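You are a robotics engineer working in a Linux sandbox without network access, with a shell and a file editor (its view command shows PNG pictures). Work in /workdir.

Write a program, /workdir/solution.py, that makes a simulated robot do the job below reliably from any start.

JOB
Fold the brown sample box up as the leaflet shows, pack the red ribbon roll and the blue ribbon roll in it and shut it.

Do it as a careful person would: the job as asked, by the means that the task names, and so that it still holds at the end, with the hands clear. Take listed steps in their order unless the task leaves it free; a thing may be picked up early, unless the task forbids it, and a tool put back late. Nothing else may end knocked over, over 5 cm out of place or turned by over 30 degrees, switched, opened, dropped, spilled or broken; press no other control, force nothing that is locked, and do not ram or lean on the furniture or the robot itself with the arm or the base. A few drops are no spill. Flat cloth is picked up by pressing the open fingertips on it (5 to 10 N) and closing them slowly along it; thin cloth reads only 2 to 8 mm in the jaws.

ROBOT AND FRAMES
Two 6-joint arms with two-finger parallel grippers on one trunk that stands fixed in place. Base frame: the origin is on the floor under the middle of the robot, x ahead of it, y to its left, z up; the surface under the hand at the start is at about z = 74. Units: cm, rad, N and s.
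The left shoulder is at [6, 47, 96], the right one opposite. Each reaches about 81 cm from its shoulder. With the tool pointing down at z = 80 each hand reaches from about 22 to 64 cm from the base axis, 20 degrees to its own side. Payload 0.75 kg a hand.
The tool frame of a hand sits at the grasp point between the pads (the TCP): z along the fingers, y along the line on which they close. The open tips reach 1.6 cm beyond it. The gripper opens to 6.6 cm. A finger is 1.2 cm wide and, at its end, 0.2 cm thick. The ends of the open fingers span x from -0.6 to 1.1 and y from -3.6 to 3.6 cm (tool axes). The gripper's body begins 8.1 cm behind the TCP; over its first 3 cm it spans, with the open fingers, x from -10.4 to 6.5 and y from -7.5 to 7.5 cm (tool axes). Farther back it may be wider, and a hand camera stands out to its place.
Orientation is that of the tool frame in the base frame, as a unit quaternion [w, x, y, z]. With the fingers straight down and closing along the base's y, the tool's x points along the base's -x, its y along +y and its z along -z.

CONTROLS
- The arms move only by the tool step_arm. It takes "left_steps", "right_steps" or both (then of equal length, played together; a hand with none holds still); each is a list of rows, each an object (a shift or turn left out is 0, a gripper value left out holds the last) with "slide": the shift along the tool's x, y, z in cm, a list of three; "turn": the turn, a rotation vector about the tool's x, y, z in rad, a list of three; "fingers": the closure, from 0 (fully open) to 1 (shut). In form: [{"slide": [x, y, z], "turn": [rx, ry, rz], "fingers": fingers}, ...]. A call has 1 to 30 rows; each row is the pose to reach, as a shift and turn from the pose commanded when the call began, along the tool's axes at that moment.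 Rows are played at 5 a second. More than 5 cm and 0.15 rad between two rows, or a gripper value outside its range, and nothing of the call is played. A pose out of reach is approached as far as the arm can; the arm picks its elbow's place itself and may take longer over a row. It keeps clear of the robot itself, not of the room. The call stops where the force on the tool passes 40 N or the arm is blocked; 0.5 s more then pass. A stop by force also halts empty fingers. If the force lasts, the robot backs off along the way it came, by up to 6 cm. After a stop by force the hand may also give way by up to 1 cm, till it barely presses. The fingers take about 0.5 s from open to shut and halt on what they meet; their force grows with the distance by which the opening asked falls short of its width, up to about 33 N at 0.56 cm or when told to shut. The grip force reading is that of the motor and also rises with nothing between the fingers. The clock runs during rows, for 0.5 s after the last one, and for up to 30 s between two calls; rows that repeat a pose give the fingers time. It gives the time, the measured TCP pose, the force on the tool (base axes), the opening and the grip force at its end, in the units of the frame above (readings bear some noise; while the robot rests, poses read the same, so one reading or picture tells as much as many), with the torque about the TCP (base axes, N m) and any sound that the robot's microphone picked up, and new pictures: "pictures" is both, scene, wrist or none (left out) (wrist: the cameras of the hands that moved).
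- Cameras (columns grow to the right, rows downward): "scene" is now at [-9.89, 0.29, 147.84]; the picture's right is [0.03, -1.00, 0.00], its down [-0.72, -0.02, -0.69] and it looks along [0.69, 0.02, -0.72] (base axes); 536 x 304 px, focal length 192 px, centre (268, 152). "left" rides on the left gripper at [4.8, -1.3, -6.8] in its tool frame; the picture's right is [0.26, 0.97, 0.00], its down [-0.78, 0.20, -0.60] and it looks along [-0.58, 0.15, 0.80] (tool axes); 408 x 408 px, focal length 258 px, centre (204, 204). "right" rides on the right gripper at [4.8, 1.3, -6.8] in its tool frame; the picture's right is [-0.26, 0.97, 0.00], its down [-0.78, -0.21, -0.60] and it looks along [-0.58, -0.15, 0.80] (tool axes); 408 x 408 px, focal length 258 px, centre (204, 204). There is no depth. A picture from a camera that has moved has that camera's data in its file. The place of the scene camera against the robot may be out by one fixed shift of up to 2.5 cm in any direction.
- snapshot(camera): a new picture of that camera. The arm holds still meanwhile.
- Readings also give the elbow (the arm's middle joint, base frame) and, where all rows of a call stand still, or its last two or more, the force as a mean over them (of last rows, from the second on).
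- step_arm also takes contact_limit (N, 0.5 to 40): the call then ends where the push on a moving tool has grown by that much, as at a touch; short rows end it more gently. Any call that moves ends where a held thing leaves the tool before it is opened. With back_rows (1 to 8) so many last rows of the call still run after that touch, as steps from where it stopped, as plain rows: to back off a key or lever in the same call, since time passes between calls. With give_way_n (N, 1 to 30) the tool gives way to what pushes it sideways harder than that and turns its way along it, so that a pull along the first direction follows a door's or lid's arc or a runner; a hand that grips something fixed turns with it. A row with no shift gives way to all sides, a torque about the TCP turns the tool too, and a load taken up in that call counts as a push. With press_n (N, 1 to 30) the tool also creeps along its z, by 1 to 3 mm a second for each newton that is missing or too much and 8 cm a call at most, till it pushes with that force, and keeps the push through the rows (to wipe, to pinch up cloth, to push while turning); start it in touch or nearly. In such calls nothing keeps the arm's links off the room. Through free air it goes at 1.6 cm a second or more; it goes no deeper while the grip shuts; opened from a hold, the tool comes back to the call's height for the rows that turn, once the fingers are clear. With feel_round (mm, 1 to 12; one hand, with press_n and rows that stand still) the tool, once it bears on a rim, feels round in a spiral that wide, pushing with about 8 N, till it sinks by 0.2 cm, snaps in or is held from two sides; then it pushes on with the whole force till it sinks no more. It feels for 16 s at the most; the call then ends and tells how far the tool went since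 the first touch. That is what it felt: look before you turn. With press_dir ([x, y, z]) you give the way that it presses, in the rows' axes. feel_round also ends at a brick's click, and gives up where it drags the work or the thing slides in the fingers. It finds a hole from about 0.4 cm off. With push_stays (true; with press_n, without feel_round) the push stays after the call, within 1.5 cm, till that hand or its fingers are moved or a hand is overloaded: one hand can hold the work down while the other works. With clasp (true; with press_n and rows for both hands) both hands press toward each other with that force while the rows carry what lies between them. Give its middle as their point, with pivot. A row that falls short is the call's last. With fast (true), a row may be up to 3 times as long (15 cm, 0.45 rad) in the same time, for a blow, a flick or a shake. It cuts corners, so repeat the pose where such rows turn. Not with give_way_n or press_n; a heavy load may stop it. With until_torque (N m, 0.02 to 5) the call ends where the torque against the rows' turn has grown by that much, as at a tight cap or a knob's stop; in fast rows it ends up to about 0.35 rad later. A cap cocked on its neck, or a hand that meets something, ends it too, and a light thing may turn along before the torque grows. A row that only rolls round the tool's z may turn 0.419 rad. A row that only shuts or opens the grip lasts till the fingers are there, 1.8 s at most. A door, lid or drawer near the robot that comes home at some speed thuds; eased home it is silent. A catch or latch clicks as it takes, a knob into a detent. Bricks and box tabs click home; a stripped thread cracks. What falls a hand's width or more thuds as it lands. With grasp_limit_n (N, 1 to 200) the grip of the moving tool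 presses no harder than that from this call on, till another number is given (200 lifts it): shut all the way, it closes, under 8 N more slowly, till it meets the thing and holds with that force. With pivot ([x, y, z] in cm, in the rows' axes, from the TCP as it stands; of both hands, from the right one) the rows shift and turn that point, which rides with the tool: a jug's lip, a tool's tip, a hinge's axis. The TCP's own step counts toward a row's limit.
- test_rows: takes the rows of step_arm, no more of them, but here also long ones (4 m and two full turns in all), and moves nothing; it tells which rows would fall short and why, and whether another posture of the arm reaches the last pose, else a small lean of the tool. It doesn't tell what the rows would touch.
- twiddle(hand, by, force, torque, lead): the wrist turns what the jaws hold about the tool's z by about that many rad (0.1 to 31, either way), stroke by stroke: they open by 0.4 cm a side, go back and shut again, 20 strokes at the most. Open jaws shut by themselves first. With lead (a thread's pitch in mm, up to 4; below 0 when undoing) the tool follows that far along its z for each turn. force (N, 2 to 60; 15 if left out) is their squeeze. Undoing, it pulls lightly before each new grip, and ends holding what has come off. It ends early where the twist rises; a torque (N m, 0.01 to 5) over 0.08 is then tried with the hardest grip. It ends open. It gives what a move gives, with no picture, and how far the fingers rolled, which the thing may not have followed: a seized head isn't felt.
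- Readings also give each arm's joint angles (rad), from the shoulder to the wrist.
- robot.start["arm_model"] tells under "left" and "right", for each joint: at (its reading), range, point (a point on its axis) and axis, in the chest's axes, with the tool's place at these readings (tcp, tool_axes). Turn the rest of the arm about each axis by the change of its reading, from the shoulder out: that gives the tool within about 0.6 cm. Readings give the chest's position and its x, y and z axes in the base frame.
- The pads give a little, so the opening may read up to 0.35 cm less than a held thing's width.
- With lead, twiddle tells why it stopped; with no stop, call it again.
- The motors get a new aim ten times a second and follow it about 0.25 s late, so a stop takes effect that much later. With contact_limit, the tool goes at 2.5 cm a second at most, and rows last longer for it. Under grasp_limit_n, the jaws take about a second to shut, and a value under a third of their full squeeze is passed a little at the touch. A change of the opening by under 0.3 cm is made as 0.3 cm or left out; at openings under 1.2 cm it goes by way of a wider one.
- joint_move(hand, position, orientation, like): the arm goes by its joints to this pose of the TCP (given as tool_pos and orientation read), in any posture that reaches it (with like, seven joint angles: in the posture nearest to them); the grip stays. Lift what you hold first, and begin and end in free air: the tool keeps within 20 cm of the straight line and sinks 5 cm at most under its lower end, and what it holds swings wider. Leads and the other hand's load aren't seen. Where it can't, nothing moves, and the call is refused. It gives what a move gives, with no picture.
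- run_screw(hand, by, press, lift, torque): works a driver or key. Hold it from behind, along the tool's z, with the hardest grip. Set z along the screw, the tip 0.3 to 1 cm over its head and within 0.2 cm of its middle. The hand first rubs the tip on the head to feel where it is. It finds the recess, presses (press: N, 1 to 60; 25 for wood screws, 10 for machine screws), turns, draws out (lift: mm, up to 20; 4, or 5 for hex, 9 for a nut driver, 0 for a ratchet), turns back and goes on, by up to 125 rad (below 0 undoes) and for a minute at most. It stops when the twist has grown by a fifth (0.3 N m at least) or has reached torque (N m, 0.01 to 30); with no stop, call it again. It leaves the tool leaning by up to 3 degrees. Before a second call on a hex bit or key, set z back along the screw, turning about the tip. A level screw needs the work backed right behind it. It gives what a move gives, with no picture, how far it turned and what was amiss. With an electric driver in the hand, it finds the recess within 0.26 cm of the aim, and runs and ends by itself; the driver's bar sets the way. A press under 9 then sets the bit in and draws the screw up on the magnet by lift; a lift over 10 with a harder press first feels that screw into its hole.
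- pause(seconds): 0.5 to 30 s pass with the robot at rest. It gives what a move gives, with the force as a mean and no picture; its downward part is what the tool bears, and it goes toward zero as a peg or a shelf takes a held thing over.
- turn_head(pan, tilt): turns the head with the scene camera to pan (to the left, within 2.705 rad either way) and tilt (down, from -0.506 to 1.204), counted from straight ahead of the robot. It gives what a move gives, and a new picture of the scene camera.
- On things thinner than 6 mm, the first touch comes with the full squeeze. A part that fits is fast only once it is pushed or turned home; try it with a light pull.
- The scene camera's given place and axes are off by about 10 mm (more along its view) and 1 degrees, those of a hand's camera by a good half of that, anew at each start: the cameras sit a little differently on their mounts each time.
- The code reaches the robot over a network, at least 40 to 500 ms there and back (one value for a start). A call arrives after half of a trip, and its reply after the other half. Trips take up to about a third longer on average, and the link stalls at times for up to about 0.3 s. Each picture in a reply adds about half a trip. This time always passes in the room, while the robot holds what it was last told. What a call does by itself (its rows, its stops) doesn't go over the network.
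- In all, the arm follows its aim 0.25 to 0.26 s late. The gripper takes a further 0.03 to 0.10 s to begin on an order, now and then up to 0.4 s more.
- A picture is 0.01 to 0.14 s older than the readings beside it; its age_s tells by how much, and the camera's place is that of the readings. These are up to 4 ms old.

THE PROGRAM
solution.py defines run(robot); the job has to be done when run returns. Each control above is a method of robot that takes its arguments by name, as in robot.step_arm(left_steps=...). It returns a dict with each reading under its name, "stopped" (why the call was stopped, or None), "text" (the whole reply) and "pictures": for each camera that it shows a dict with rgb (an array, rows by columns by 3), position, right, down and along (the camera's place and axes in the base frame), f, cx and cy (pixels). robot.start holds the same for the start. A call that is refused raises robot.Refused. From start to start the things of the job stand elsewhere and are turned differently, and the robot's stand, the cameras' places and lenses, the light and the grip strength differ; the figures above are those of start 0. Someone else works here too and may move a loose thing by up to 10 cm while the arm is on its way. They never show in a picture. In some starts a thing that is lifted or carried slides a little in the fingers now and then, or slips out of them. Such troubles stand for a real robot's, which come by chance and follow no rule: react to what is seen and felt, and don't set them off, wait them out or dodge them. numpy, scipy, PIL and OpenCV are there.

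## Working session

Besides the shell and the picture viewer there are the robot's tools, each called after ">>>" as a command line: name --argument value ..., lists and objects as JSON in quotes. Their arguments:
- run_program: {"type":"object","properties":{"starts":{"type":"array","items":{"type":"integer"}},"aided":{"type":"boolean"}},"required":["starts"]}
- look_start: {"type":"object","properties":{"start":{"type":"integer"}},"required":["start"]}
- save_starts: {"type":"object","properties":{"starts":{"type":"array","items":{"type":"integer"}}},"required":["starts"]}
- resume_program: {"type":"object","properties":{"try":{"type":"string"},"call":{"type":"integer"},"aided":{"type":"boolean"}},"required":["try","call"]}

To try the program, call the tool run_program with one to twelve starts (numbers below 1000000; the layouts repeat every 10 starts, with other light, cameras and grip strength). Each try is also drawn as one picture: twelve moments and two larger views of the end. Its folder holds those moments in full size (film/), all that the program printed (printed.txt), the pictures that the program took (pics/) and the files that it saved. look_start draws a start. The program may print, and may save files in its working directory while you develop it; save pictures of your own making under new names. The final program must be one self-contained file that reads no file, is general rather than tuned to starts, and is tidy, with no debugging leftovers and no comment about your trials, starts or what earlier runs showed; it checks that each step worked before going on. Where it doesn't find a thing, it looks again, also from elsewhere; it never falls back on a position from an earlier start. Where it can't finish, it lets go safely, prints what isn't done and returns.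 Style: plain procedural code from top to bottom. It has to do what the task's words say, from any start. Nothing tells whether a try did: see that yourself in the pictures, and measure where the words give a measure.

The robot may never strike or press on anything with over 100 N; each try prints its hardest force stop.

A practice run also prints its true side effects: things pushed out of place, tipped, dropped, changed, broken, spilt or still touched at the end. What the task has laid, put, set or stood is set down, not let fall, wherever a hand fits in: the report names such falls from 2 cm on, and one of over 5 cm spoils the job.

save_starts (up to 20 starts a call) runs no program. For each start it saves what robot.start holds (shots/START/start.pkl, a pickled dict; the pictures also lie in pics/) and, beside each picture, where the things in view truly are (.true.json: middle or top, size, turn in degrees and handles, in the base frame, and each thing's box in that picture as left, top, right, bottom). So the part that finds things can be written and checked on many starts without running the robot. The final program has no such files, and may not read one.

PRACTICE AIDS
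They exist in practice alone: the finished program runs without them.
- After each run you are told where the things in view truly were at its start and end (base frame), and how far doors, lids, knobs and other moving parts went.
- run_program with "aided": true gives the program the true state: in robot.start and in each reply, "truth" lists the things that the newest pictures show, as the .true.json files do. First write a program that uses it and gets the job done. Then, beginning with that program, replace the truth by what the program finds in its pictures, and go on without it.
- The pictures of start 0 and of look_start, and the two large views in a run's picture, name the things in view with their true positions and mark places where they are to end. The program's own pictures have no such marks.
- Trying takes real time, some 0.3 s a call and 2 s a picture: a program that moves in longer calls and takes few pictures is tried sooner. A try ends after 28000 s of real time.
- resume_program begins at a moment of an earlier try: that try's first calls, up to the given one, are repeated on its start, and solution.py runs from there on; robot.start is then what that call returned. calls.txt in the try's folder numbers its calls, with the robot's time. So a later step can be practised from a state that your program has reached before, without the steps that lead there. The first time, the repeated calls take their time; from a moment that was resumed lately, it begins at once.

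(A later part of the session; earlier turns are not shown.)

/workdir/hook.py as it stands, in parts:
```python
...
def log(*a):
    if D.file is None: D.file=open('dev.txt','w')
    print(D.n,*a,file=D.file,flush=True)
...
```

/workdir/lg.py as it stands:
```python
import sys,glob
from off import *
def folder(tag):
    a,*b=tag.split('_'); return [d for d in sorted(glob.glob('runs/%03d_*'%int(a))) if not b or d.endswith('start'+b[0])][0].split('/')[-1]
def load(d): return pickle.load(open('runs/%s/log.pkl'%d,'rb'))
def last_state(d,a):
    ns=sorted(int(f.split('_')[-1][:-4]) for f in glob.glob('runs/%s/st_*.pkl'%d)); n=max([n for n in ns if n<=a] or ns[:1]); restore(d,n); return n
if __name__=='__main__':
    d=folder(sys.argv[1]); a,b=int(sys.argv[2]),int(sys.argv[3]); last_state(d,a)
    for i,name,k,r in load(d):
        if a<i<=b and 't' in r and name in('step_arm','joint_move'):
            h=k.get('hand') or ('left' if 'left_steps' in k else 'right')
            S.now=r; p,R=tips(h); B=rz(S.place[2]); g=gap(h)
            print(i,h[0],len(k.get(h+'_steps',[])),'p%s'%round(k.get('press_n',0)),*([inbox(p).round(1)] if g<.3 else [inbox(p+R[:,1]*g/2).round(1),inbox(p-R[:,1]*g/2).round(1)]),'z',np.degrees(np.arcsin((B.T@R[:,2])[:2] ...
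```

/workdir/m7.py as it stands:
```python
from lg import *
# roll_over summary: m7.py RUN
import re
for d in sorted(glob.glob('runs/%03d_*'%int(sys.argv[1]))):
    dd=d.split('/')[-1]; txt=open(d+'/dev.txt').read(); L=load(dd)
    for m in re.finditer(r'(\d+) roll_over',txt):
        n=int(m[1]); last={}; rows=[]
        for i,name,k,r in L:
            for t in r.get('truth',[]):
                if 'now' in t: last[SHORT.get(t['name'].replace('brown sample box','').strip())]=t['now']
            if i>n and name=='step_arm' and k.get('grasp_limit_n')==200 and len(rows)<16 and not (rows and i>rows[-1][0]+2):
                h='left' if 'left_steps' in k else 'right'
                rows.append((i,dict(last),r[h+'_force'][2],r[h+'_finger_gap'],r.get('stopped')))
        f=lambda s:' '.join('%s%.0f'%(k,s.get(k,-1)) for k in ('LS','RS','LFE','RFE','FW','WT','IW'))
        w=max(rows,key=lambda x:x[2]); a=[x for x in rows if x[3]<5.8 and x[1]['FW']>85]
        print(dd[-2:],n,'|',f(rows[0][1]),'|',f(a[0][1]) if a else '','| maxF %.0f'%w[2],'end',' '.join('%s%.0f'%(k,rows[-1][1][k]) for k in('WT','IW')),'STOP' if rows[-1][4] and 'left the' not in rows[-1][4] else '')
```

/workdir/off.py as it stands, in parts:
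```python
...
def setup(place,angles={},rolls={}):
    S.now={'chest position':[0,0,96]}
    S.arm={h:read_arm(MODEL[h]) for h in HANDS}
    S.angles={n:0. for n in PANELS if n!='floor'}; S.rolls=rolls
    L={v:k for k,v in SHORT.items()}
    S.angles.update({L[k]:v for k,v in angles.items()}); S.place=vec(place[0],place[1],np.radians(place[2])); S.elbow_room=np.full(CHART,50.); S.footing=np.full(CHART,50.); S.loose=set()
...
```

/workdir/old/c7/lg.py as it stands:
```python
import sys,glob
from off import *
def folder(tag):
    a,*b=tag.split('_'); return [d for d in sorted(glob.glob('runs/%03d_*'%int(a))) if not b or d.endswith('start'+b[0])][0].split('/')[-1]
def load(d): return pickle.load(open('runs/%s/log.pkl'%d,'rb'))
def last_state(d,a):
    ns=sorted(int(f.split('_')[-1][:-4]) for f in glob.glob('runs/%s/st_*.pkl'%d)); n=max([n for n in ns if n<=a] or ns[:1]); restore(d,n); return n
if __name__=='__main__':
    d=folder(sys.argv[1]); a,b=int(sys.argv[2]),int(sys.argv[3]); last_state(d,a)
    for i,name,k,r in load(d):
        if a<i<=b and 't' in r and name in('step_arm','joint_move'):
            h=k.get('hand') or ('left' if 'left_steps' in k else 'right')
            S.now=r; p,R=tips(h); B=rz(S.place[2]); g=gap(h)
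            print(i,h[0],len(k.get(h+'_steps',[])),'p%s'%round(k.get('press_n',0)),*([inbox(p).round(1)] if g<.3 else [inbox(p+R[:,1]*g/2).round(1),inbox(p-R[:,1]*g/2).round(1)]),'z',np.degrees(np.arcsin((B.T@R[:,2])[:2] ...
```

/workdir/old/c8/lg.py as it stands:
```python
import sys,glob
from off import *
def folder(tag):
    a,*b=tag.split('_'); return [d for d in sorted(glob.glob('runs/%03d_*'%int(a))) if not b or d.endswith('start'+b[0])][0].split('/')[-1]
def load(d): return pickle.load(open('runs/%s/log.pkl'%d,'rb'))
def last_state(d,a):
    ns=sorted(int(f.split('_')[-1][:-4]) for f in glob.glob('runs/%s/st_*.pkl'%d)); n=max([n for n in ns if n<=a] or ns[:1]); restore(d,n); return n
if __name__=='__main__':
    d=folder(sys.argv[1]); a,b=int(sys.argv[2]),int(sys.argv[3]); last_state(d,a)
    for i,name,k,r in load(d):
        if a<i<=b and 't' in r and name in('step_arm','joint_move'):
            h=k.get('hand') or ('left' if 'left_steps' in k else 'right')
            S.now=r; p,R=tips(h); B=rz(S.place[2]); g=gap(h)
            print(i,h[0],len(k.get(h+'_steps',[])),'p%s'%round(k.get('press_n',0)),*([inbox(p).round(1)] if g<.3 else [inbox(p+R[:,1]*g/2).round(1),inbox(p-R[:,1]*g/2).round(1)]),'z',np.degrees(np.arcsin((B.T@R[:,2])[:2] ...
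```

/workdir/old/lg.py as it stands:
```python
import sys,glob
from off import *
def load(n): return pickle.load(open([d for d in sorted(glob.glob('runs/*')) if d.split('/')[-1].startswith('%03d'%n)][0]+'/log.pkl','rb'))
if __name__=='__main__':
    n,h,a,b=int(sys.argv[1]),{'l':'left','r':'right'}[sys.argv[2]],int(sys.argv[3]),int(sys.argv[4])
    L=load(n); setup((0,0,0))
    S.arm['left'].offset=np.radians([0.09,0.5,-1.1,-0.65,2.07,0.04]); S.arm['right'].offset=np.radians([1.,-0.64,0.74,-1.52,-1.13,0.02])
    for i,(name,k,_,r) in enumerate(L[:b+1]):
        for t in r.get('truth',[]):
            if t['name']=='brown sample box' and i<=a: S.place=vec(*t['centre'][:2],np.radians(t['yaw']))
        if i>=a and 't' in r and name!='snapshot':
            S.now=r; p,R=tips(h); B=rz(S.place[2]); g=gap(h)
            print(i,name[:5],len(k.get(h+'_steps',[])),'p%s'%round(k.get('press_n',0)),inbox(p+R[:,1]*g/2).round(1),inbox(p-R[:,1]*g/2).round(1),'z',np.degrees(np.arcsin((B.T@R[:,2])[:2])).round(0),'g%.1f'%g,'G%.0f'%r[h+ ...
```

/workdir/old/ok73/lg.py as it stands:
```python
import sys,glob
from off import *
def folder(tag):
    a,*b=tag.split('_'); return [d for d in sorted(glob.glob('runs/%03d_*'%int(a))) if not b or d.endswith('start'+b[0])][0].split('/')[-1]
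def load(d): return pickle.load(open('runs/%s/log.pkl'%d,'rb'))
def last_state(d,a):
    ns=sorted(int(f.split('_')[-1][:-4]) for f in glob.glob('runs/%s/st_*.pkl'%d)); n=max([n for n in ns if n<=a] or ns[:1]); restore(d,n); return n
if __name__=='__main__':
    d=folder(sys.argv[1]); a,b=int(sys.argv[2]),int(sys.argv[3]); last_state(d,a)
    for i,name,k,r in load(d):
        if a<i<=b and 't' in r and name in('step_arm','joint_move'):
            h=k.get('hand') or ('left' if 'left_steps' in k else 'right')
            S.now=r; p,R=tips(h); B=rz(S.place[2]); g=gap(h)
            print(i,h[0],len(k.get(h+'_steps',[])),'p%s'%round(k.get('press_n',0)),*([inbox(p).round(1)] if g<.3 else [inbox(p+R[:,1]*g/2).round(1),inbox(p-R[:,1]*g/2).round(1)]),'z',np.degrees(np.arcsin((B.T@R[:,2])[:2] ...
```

```bash
cd /workdir; python3 m7.py 77; grep -h "STOP\|UPSET" runs/077_start4[0-689]/dev.txt | cut -c1-150
```

```text
40 682 | LS81 RS79 LFE82 RFE85 FW34 WT-0 IW20 | LS78 RS79 LFE117 RFE112 FW94 WT31 IW53 | maxF 27 end WT33 IW53 
40 744 | LS81 RS79 LFE82 RFE85 FW50 WT15 IW29 | LS81 RS81 LFE93 RFE93 FW91 WT23 IW87 | maxF 13 end WT56 IW120 
41 609 | LS82 RS83 LFE85 RFE86 FW38 WT1 IW24 | LS82 RS82 LFE95 RFE96 FW91 WT28 IW77 | maxF 11 end WT54 IW121 
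42 544 | LS82 RS83 LFE82 RFE85 FW36 WT1 IW26 | LS81 RS82 LFE98 RFE101 FW92 WT16 IW83 | maxF 18 end WT55 IW121 
43 521 | LS82 RS84 LFE85 RFE84 FW39 WT1 IW24 | LS81 RS83 LFE97 RFE101 FW92 WT28 IW72 | maxF 13 end WT47 IW117 
44 558 | LS86 RS83 LFE83 RFE85 FW36 WT1 IW26 | LS84 RS82 LFE91 RFE92 FW91 WT17 IW97 | maxF 13 end WT48 IW122 
45 564 | LS81 RS82 LFE83 RFE85 FW36 WT1 IW27 | LS80 RS81 LFE100 RFE104 FW92 WT18 IW77 | maxF 20 end WT18 IW80 
45 627 | LS81 RS82 LFE83 RFE86 FW48 WT6 IW45 | LS81 RS82 LFE92 RFE92 FW91 WT14 IW95 | maxF 17 end WT54 IW120 
46 656 | LS82 RS83 LFE82 RFE87 FW35 WT0 IW23 | LS80 RS82 LFE100 RFE104 FW92 WT28 IW66 | maxF 19 end WT25 IW74 
46 721 | LS82 RS83 LFE82 RFE87 FW50 WT11 IW42 | LS83 RS83 LFE89 RFE89 FW86 WT24 IW91 | maxF 9 end WT54 IW120 
48 554 | LS83 RS85 LFE84 RFE83 FW36 WT1 IW26 | LS82 RS83 LFE94 RFE95 FW91 WT26 IW84 | maxF 9 end WT53 IW121 
49 583 | LS83 RS83 LFE88 RFE87 FW39 WT1 IW24 | LS83 RS82 LFE98 RFE97 FW91 WT29 IW76 | maxF 11 end WT52 IW122 
400 STOP ['stroke'] step_arm stopped in row 9 (left hand): the force on the tool passed its limit at 40 N (the readings are from after the 
400 UPSET in stroke ['stroke:1354', 'nudge:279', 'play:260']
433 STOP ['stroke'] step_arm stopped in row 5 (left hand): the force on the tool passed its limit at 40 N (the readings are from after the 
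433 UPSET in stroke ['stroke:1354', 'nudge:279', 'play:260']
641 UPSET in raise_front ['raise_front:1539', 'follow:268', 'command:206']
703 UPSET in roll_over ['g:2148', 'roll_over:1606']
92 STOP ['stroke'] step_arm stopped in row 4 (left hand): the force on the tool passed its limit at 40 N (the readings are from after the 
92 UPSET in stroke ['slide:303', 'nudge:279', 'play:260']
112 STOP ['stroke'] step_arm stopped in row 2 (left hand): the force on the tool passed its limit at 40 N (the readings are from after the 
112 UPSET in stroke ['slide:303', 'nudge:279', 'play:260']
139 STOP ['stroke'] step_arm stopped in row 4 (left hand): the force on the tool passed its limit at 40 N (the readings are from after the 
139 UPSET in stroke ['slide:303', 'nudge:279', 'play:260']
127 STOP ['stroke'] step_arm stopped in row 5 (right hand): the force on the tool passed its limit at 40 N (the readings are from after the
127 UPSET in stroke ['slide:303', 'nudge:279', 'play:260']
791 STOP ['stroke'] step_arm stopped in row 4 (right hand): the force on the tool passed its limit at 40 N (the readings are from after the
791 UPSET in stroke ['stroke:1354', 'nudge:279', 'play:260']
287 STOP ['stroke'] step_arm stopped in row 6 (left hand): the force on the tool passed its limit at 40 N (the readings are from after the 
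287 UPSET in stroke ['stroke:1354', 'nudge:279', 'play:260']
146 STOP ['stroke'] step_arm stopped in row 4 (left hand): the force on the tool passed its limit at 40 N (the readings are from after the 
146 UPSET in stroke ['slide:303', 'nudge:279', 'play:260']
268 STOP ['stroke'] step_arm stopped in row 4 (left hand): the force on the tool passed its limit at 40 N (the readings are from after the 
268 UPSET in stroke ['stroke:1354', 'nudge:279', 'play:260']
308 STOP ['bend'] step_arm stopped in row 17 (left hand): the force on the tool passed its limit at 40 N (the readings are from after the
308 UPSET in bend ['trace:1324', 'nudge:279', 'play:260']
586 UPSET in roll_over ['g:2148', 'roll_over:1606']
169 STOP ['stroke'] step_arm stopped in row 6 (right hand): the force on the tool passed its limit at 40 N (the readings are from after the
169 UPSET in stroke ['stroke:1354', 'nudge:279', 'play:260']
348 STOP ['stroke'] step_arm stopped in row 3 (right hand): the force on the tool passed its limit at 40 N (the readings are from after the
348 UPSET in stroke ['stroke:1354', 'nudge:279', 'play:260']
615 UPSET in raise_front ['raise_front:1539', 'follow:268', 'command:206']
680 UPSET in roll_over ['g:2148', 'roll_over:1606']
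1175 STOP ['lift_lid'] step_arm stopped in row 2 (left hand): the force on the tool passed its limit at 40 N (the readings are from after the 
1175 UPSET in lift_lid ['strive:2180', 'strive:322', 'play:260']
219 STOP ['stroke'] step_arm stopped in row 6 (right hand): the force on the tool passed its limit at 40 N (the readings are from after the
219 UPSET in stroke ['stroke:1354', 'nudge:279', 'play:260']
299 STOP ['stroke'] step_arm stopped in row 4 (right hand): the force on the tool passed its limit at 40 N (the readings are from after the
299 UPSET in stroke ['slide:303', 'nudge:279', 'play:260']
```

```bash
cd /workdir; cat > t4.py <<'E'
from lg import *
for tag in sys.argv[1:]:
    d=folder(tag); L=load(d); last=None
    setup((40,0,180))
    for i,name,k,r in L:
        for t in r.get('truth',[]):
            if 'leaflet' in t['name']:
                c=np.r_[t['centre'],t['yaw']]
                if last is None: print(t)
                if last is None or np.abs(c-last).max()>.3: print(tag,i,name,k.get('hand'),c, r.get('right_tool_pos'), r.get('stopped'))
                last=c
E
python3 t4.py 77_56 76_30 77_40 77_46 77_50 76_36 75_20 75_26 | cut -c1-330; python3 - <<'E'
import pickle
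L=pickle.load(open('/workdir/runs/077_start56/log.pkl','rb'))
for i,n,k,r in L:
    if n=='joint_move': print(i,k['hand'],[round(x,1) for x in k['position']],r[k['hand']+'_tool_pos'],r[k['hand']+'_elbow'],r[k['hand']+'_joint angles'])
E
```

```text
{'name': 'box leaflet', 'centre': [61.7, -45.5, 87.3], 'size': [42.0, 19.3, 26.5], 'yaw': -145.0, 'tilt': 0, 'foot_top_z': [74.0, 100.5]}
77_56 1 turn_head None [  61.7  -45.5   87.3 -145. ] [40.2, -29.55, 98.14] None
77_56 49 joint_move right [  64.6  -42.9   87.3 -145. ] [39.29, -52.92, 86.99] stopped (right hand): the arm was blocked (hand on something outside); the commanded pose is now the measured one
{'name': 'box leaflet', 'centre': [60.8, -47.5, 87.3], 'size': [42.0, 19.3, 26.5], 'yaw': -147.0, 'tilt': 0, 'foot_top_z': [74.0, 100.5]}
76_30 1 turn_head None [  60.8  -47.5   87.3 -147. ] [47.55, -31.78, 96.88] None
76_30 398 joint_move right [  61.1  -48.2   87.3 -145. ] [33.33, -37.29, 99.76] None
76_30 425 joint_move right [  61.6  -49.    87.3 -143. ] [33.29, -37.24, 99.85] None
{'name': 'box leaflet', 'centre': [60.8, -47.5, 87.3], 'size': [42.0, 19.3, 26.5], 'yaw': -147.0, 'tilt': 0, 'foot_top_z': [74.0, 100.5]}
77_40 1 turn_head None [  60.8  -47.5   87.3 -147. ] [39.58, -25.71, 97.19] None
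{'name': 'box leaflet', 'centre': [61.7, -45.5, 87.3], 'size': [42.0, 19.3, 26.5], 'yaw': -145.0, 'tilt': 0, 'foot_top_z': [74.0, 100.5]}
77_46 3 joint_move right [  61.7  -45.5   87.3 -145. ] [32.69, -37.08, 100.24] None
{'name': 'box leaflet', 'centre': [60.8, -47.5, 87.3], 'size': [42.0, 19.3, 26.5], 'yaw': -147.0, 'tilt': 0, 'foot_top_z': [74.0, 100.5]}
77_50 1 turn_head None [  60.8  -47.5   87.3 -147. ] [44.99, -34.23, 99.66] None
{'name': 'box leaflet', 'centre': [61.7, -45.5, 87.3], 'size': [42.0, 19.3, 26.5], 'yaw': -145.0, 'tilt': 0, 'foot_top_z': [74.0, 100.5]}
76_36 1 turn_head None [  61.7  -45.5   87.3 -145. ] [48.03, -35.15, 96.7] None
{'name': 'box leaflet', 'centre': [60.8, -47.5, 87.3], 'size': [42.0, 19.3, 26.5], 'yaw': -147.0, 'tilt': 0, 'foot_top_z': [74.0, 100.5]}
75_20 1 turn_head None [  60.8  -47.5   87.3 -147. ] [40.11, -30.04, 106.06] None
{'name': 'box leaflet', 'centre': [61.7, -45.5, 87.3], 'size': [42.0, 19.3, 26.5], 'yaw': -145.0, 'tilt': 0, 'foot_top_z': [74.0, 100.5]}
75_26 3 joint_move right [  61.7  -45.5   87.3 -145. ] [32.82, -37.26, 100.15] None
75_26 49 joint_move right [  79.8  -25.9   87.3 -161. ] [48.12, -11.67, 91.45] None
2 left [32.8, 32.7, 97.5] [32.66, 32.57, 96.98] [11.5, 48.11, 126.1] [-0.194, -0.012, 0.0, 2.506, 1.4, 1.374, 0.586]
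3 right [32.8, -37.2, 100.7] [32.74, -37.25, 100.14] [1.41, -46.82, 126.22] [-0.044, -0.347, 0.0, 2.241, 0.632, 1.18, 1.319]
8 left [41.8, -0.0, 94.6] [41.56, 0.52, 93.31] [17.2, 32.7, 120.59] [0.906, 0.442, 0.0, 1.538, 0.077, 0.469, -1.682]
11 left [23.6, -19.3, 95.0] [23.24, -18.95, 93.36] [12.69, 22.19, 112.69] [1.307, 0.799, 0.0, 0.904, 0.042, 0.747, -1.641]
14 left [34.9, -13.5, 89.9] [35.2, -12.79, 86.95] [17.4, 23.99, 112.6] [1.112, 0.799, 0.0, 1.122, 0.031, 0.531, -1.621]
17 left [52.0, 6.3, 89.9] [51.66, 6.64, 88.59] [30.38, 34.9, 109.91] [0.459, 0.902, 0.0, 1.0, 1.018, 1.223, -0.176]
20 left [28.1, -10.3, 89.9] [28.2, -9.99, 88.95] [8.9, 19.9, 109.79] [1.464, 0.908, 0.0, 0.979, -1.014, 1.232, 0.168]
23 left [31.7, -14.9, 89.9] [31.35, -14.52, 86.98] [15.6, 23.19, 112.68] [1.187, 0.798, 0.0, 1.122, -0.049, 0.532, 1.635]
26 left [37.5, -2.5, 95.4] [37.3, -2.43, 93.31] [15.52, 31.49, 120.58] [1.019, 0.44, 0.0, 1.541, -0.082, 0.463, 1.684]
29 left [32.7, 32.7, 97.6] [32.61, 32.51, 97.1] [11.4, 48.1, 126.1] [-0.192, -0.014, 0.0, 2.505, 1.398, 1.379, 0.593]
31 right [36.3, -46.8, 86.7] [35.89, -46.54, 86.3] [19.69, -54.61, 122.3] [-0.504, 0.339, 0.0, 2.19, 0.883, 1.297, -2.571]
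34 right [29.0, -6.4, 89.2] [28.91, -7.08, 88.44] [9.28, -26.8, 118.71] [1.41, 0.539, 0.0, 1.705, -1.037, 1.237, -2.534]
37 right [50.7, -14.3, 92.5] [50.35, -14.58, 91.4] [26.3, -32.19, 113.4] [0.63, 0.768, 0.0, 0.871, 0.002, 1.508, -2.463]
40 right [25.9, -36.0, 93.8] [25.77, -35.98, 93.57] [-10.4, -53.12, 121.1] [0.354, -0.805, 0.0, 2.8, 0.377, 0.489, -2.112]
43 right [36.4, -24.9, 92.0] [36.04, -25.31, 91.34] [14.38, -40.9, 124.81] [0.628, 0.15, 0.0, 1.885, -0.007, 1.114, -0.002]
46 right [24.3, -56.2, 88.6] [24.3, -56.27, 88.46] [12.61, -57.51, 124.0] [-1.011, 0.222, 0.0, 2.286, 0.56, 1.487, 1.962]
49 right [49.3, -12.4, 92.5] [39.29, -52.92, 86.99] [22.99, -53.7, 120.49] [-0.377, 0.443, 0.0, 1.744, 0.346, 1.494, 2.166]
```

View /workdir/runs/077_start56/film.png

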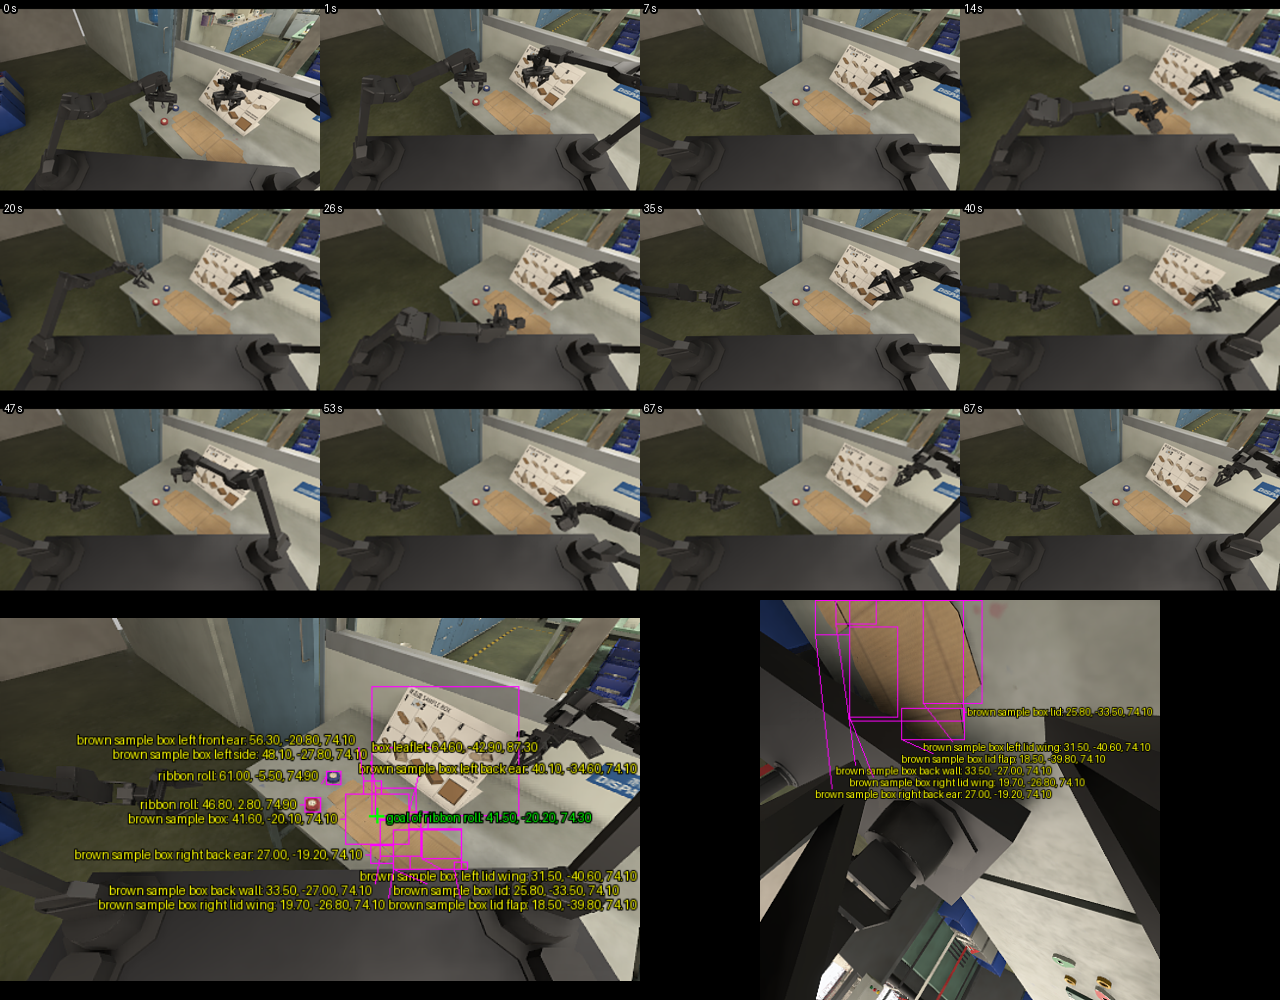

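```bash
cd /workdir && wc -l lib.py motion.py box.py see.py look.py steps.py front.py lid.py pack.py main.py hook.py && cat lib.py motion.py
```

```text
  167 lib.py
  183 motion.py
  106 box.py
  280 see.py
  313 look.py
  327 steps.py
  253 front.py
  224 lid.py
  113 pack.py
  129 main.py
  102 hook.py
 2197 total
import re
from types import SimpleNamespace

import cv2
import numpy as np
from scipy.spatial.transform import Rotation

HANDS = ('left', 'right')
OTHER = {'left': 'right', 'right': 'left'}
MIRROR = {'left': -1, 'right': 1}
TABLE = 74.0
DECK = 18., 83.                         # front and top of the robot's own deck
CHART = 90, 140                         # extent of the maps of the table
UP = np.array([0., 0., 1.])
TIP = np.array([.39, 0., 1.6])          # midway between the fingertips, tool frame
FULL_GAP = 6.6
SAG = np.radians([.3, .16, .17, .3, .3, 0])         # give of each joint per N m
DRAG = np.radians([.22, .75, .55, .3, .3, .35])     # lag of each joint from friction
S = SimpleNamespace()                   # what is known of robot and work


class GiveUp(Exception):
    """The job can't be finished."""


class Upset(Exception):
    """A piece of work has to be broken off: a thing was moved, a place is out of reach, or a force stopped the hand."""


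# ---------------------------------------------------------------- geometry

def vec(*a):
    return np.array(a, float)


def unit(v):
    return v / np.linalg.norm(v)


def rot(v):
    return cv2.Rodrigues(np.asarray(v, float))[0]


def rotvec(R):
    return Rotation.from_matrix(R).as_rotvec()


def about(axis, degrees):
    return rot(np.asarray(axis, float) * np.radians(degrees))


def rz(a):
    c, s = np.cos(a), np.sin(a)
    return np.array([[c, -s, 0], [s, c, 0], [0, 0, 1]])


def ry(a):
    c, s = np.cos(a), np.sin(a)
    return np.array([[c, 0, s], [0, 1, 0], [-s, 0, c]])


def frame(z, y):
    """Tool orientation with the fingers along z, closing along y."""
    z = unit(np.asarray(z, float))
    y = unit(y - z * (y @ z))
    return np.array([np.cross(y, z), y, z]).T


# ---------------------------------------------------------------- arm model

def read_arm(model):
    point, at = np.array(model['point']), model['at']
    upper, fore = point[3] - point[1], point[5] - point[3]
    radial = np.cross(model['axis'][1], UP)
    return SimpleNamespace(
        shoulder=point[1] + np.round(S.now['chest position']),
        upper=np.linalg.norm(upper), fore=np.linalg.norm(fore),
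        hand=np.linalg.norm(model['tcp'] - point[5]),
        bend=np.arctan2(upper @ radial, upper[2]) - at[1],
        limits=np.delete(model['range'], 2, 0), offset=np.zeros(6), gap=FULL_GAP)


def chain(h, q):
    """TCP, orientation, and a point on each joint's axis with that axis."""
    arm, s = S.arm[h], MIRROR[h]
    waist = rz(s * q[0])
    fore = waist @ ry(q[1] + q[2])
    rolled = fore @ rz(s * q[3])
    R = rolled @ ry(q[4]) @ rz(s * q[5])
    elbow = arm.shoulder + arm.upper * (waist @ ry(q[1] + arm.bend))[:, 2]
    wrist = elbow + arm.fore * fore[:, 2]
    points = np.array([arm.shoulder, arm.shoulder, elbow, wrist, wrist, wrist])
    axes = np.array([s * UP, waist[:, 1], waist[:, 1], s * fore[:, 2], rolled[:, 1], s * R[:, 2]])
    return wrist + arm.hand * R[:, 2], R, points, axes


def solve(h, tip, R):
    """Joint angles that put the fingertips there, or None if too far."""
    arm, s = S.arm[h], MIRROR[h]
    w = tip - R @ TIP - arm.hand * R[:, 2] - arm.shoulder
    d = np.linalg.norm(w)
    if not 8 < d < arm.upper + arm.fore:
        return None
    azimuth, line = np.arctan2(w[1], w[0]), np.arccos(w[2] / d)
    a1 = line - np.arccos((d * d + arm.upper ** 2 - arm.fore ** 2) / (2 * d * arm.upper))
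    a2 = line + np.arccos((d * d + arm.fore ** 2 - arm.upper ** 2) / (2 * d * arm.fore))
    m = (rz(azimuth) @ ry(a2)).T @ R
    return vec(s * azimuth, a1 - arm.bend, a2 - a1 + arm.bend, s * np.arctan2(m[1, 2], m[0, 2]),
               np.arccos(np.clip(m[2, 2], -1, 1)), s * np.arctan2(m[2, 1], -m[2, 0]))


def ease(h, q):
    """How far (rad) the posture is from a joint's end, a stretched elbow or a straight wrist."""
    if q is None:
        return -1.
    low, high = S.arm[h].limits.T
    return min((q - low).min(), (high - q).min(), (q[2] - .3) / 2, q[4] - .2)


def weight_torque(h, q):
    p, R, points, axes = chain(h, q)
    masses = ((.8, .3 * points[1] + .7 * points[2], 1), (.32, .75 * points[2] + .25 * points[3], 2),
              (.41, .22 * points[2] + .78 * points[3], 3), (.12, points[4], 4),
              (.55, p - 11 * R[:, 2] - 1.5 * R[:, 0], 5))
    torque = np.zeros(6)
    for mass, centre, last in masses:
        moment = np.cross(centre - points[:last + 1], -.0981 * mass * UP)
        torque[:last + 1] += (moment * axes[:last + 1]).sum(1)
    return torque


def hand_balls(gap):
    """The hand as balls (x, y, z, radius) in the tool frame."""
    balls = [(0, y, -9.8, 1.9) for y in (-6, -4, -2, 0, 2, 4, 6)]
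    balls += [(0, 0, z, 3.3) for z in (-13, -16.5, -20)]
    balls += [(-4.5, 0, -12, 2.6), (-7.7, 0, -11, 3), (2.5, 0, -9.5, 2.2), (4.8, 0, -8.2, 2.5)]
    for s in (-1, 1):
        balls += [(x, s * (gap / 2 + y), z, r) for x, y, z, r in
                  ((.3, .5, -.2, 1), (.15, .8, -2, 1.55), (-.8, 1.3, -4.2, 1.6), (.8, 1.3, -4.2, 1.6),
                   (-1.4, 1.7, -6.8, 1.9), (1.1, 1.7, -6.8, 1.9))]
    return np.array(balls, float)


def arm_balls(h, q, gap):
    p, R, points, _ = chain(h, q)
    hand = hand_balls(gap)
    hand[:, :3] = hand[:, :3] @ R.T + p
    fore = [(*(points[3] + k * (points[2] - points[3])), 3) for k in (.15, .3, .45, .6)]
    return np.vstack([hand, fore])


def ball_gap(a, b):
    return (np.linalg.norm(a[:, None, :3] - b[None, :, :3], axis=2) - a[:, None, 3] - b[None, :, 3]).min()


def mapped(chart, points):
    """A map of the table, one cell to the cm, read at these points."""
    cells = np.clip(np.round(np.atleast_2d(points)[:, :2]) + (0, CHART[1] // 2), 0, np.subtract(CHART, 1)).astype(int)
    return chart[cells[:, 0], cells[:, 1]]


def room_gap(balls):
    """Clearance of a hand, fingers aside, from the table, the robot's deck and what stands behind the work."""
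    body = balls[balls[:, 3] > 1.85]
    deck = np.hypot(np.maximum(body[:, 0] - DECK[0], 0), np.maximum(body[:, 2] - DECK[1], 0))
    behind = mapped(S.elbow_room, body) + (body[:, 2] - TABLE) / 3
    return (np.min([body[:, 2] - TABLE, deck, behind], 0) - body[:, 3]).min()


# ---------------------------------------------------------------- moving

def call(name, **arguments):
    reply = getattr(S.robot, name)(**arguments)
    if 't' in reply:
        S.now = reply
    S.clicks += str(reply.get('heard')).count('click')
    return reply


def joints(h):
    return np.delete(S.now[h + '_joint angles'], 2)


def tips(h):
    """Where the fingertips are, and how the hand is turned."""
    p, R = chain(h, joints(h) + S.arm[h].offset)[:2]
    return p + R @ TIP, R


def gap(h):
    return S.now[h + '_finger_gap']


def take_stock(h):
    """Start afresh from the measured pose."""
    arm = S.arm[h]
    arm.q, arm.lag, arm.pose = joints(h), np.zeros(6), tips(h)
    arm.sent, arm.lead = chain(h, arm.q)[:2], np.zeros(3)


def command(h, tip, R):
    """The pose to ask for so that the soft arm gets its fingertips there."""
    arm = S.arm[h]
    q = solve(h, tip, R)
    if q is None:
        raise Upset
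    q = q - arm.offset
    arm.lag = np.clip(arm.lag + (q - arm.q) / .002, -1, 1)
    arm.q, arm.pose = q, (tip, R)
    return chain(h, q - SAG * weight_torque(h, q) + DRAG * arm.lag)[:2]


def goto(h, tip, R):
    """A move by the joints through free air."""
    arm = S.arm[h]
    first, sent = joints(h), command(h, tip, R)
    arm.lead = np.zeros(3)
    try:
        reply = call('joint_move', hand=h, position=sent[0].tolist(), like=np.insert(arm.q, 2, 0).tolist(),
                     orientation=np.roll(Rotation.from_matrix(sent[1]).as_quat(), 1).tolist())
    except S.robot.Refused:
        steps = np.linspace(first, arm.q, int(np.abs(arm.q - first).max() / .1) + 2)[1:-1]
        play(h, between(arm.sent, [chain(h, q)[:2] for q in steps] + [sent], 4, 8), None, 1)
        return
    arm.sent = sent
    if reply['stopped']:
        take_stock(h)
        raise Upset


def between(start, way, step, degrees):
    poses, (p0, R0) = [], start
    for p, R in way:
        turn = rotvec(R0.T @ R)
        n = int(max(np.linalg.norm(p - p0) / step, np.degrees(np.linalg.norm(turn)) / degrees) + .999) or 1
        poses += [(p0 + (p - p0) * k / n, R0 @ rot(turn * k / n)) for k in range(1, n + 1)]
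        p0, R0 = p, R
    return poses


def play(h, poses, gaps, hold, press=0, **options):
    """Send commanded poses as rows."""
    arm = S.arm[h]
    gaps = np.broadcast_to(arm.gap if gaps is None else gaps, len(poses))
    rows = list(zip(poses, gaps))
    rows += rows[-1:] * hold
    while rows:
        (p0, R0), part = arm.sent, rows[:30]
        steps = [{'slide': (R0.T @ (p - p0)).tolist(), 'turn': rotvec(R0.T @ R).tolist(),
                  'fingers': float(np.clip(1 - g / FULL_GAP, 0, 1))} for (p, R), g in part]
        if press:
            options.update(press_n=float(press), press_dir=(tips(h)[1].T @ -UP).tolist())
        stopped = call('step_arm', **{h + '_steps': steps}, **options)['stopped'] or ''
        row = re.search(r'row (\d+)', stopped)
        done = min(max(int(row[1]), 1), len(part)) if row else len(part)
        arm.sent, arm.gap = part[done - 1]
        rows = rows[done:]
        if stopped and 'left the tool' not in stopped:
            take_stock(h)
            raise Upset
        if stopped and not press:       # the robot has given up its aim for the measured pose
            aim, arm.sent = arm.sent, chain(h, joints(h))[:2]
            rows = [(pose, arm.gap) for pose in between(arm.sent, [aim], 1, 5)] + rows


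def follow(h, way, step=3., degrees=6., gaps=None, hold=0, **options):
    """Take the fingertips through these poses."""
    poses = [command(h, *pose) for pose in between(S.arm[h].pose, way, step, degrees)]
    play(h, poses, gaps, hold, **options)


def nudge(h, way=None, press=0, gaps=None, hold=0, **options):
    """Rows counted from the last aim, for work in touch; with press the force sets the height."""
    arm = S.arm[h]
    (tip0, R0), (p0, sent) = arm.pose, arm.sent
    way = way or [arm.pose]
    poses = [(p0 + sent @ R0.T @ (tip - tip0 - (R - R0) @ TIP), sent @ R0.T @ R) for tip, R in way]
    arm.pose = way[-1]
    play(h, poses, gaps, hold, press, **options)


def swung(pose, point, axis, degrees):
    turn = about(axis, degrees)
    return point + turn @ (pose[0] - point), turn @ pose[1]


def swing(h, point, axis, degrees, step):
    n = int(abs(degrees) / step + .999) or 1
    return [swung(S.arm[h].pose, point, axis, degrees * k / n) for k in range(1, n + 1)]


def lift(h, rise, gaps=None):
    tip, R = S.arm[h].pose
    nudge(h, between((tip, R), [(tip + rise * UP, R)], 1.5, 6), gaps=gaps)
    goto(h, *tips(h))


def drifting(poses, shift):
    return [(p + shift * (k + 1) / len(poses), R) for k, (p, R) in enumerate(poses)]


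def slide(h, shift, press, rows=4, **options):
    nudge(h, drifting([S.arm[h].pose] * rows, shift), press, **options)


def bear_down(h, force):
    """Touch down and press. The arm is drawn in meanwhile, or its give would shove the work away."""
    home = unit((S.arm[h].shoulder - tips(h)[0]) * (1, 1, 0))
    nudge(h, press=6, hold=7)
    steps = int((force - 6) / 9 + .999)
    for k in range(1, steps + 1):
        slide(h, home * .05 * (force - 6) / steps, 6 + (force - 6) * k / steps, 3, hold=1)


def strive(h, tip, R, opening=0., tries=1, most=4., **options):
    """Move against a resistance: the aim is led on by as much as the soft arm stays behind.
    Returns how far short the fingertips end."""
    arm = S.arm[h]
    for _ in range(tries):
        part = between(arm.pose, [(tip + arm.lead, R)], .6, 4)
        gaps = np.linspace(arm.gap, opening, len(part) + 1)[1:]
        play(h, [command(h, *pose) for pose in part], gaps, 0, **options)
        short = tip - tips(h)[0]
        arm.lead = arm.lead + short - np.clip(short, -.25, .25)
        arm.lead *= most / max(most, np.linalg.norm(arm.lead))
        if np.linalg.norm(short) < .5:
            break
    return np.linalg.norm(short)


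def withdraw():
    """Let go and draw both hands back from the work, last the one that holds it down."""
    hands, S.busy, S.hold = sorted(HANDS, key=S.busy.__contains__), set(), None
    for h in hands:
        for _ in range(2):
            take_stock(h)
            tip, R = tips(h)
            if tip[2] > TABLE + 21:
                break
            try:
                if h == S.laden:
                    nudge(h, press=4, hold=29)
                    S.laden, tip = None, tips(h)[0]
                    take_stock(h)
                nudge(h, gaps=min(gap(h) + 1.5, FULL_GAP), hold=2)
                back = tip - 4 * R[:, 2] + UP
                follow(h, [(back, R), (back + 6 * UP, R)], 1.2)
                break
            except Upset:
                pass
```

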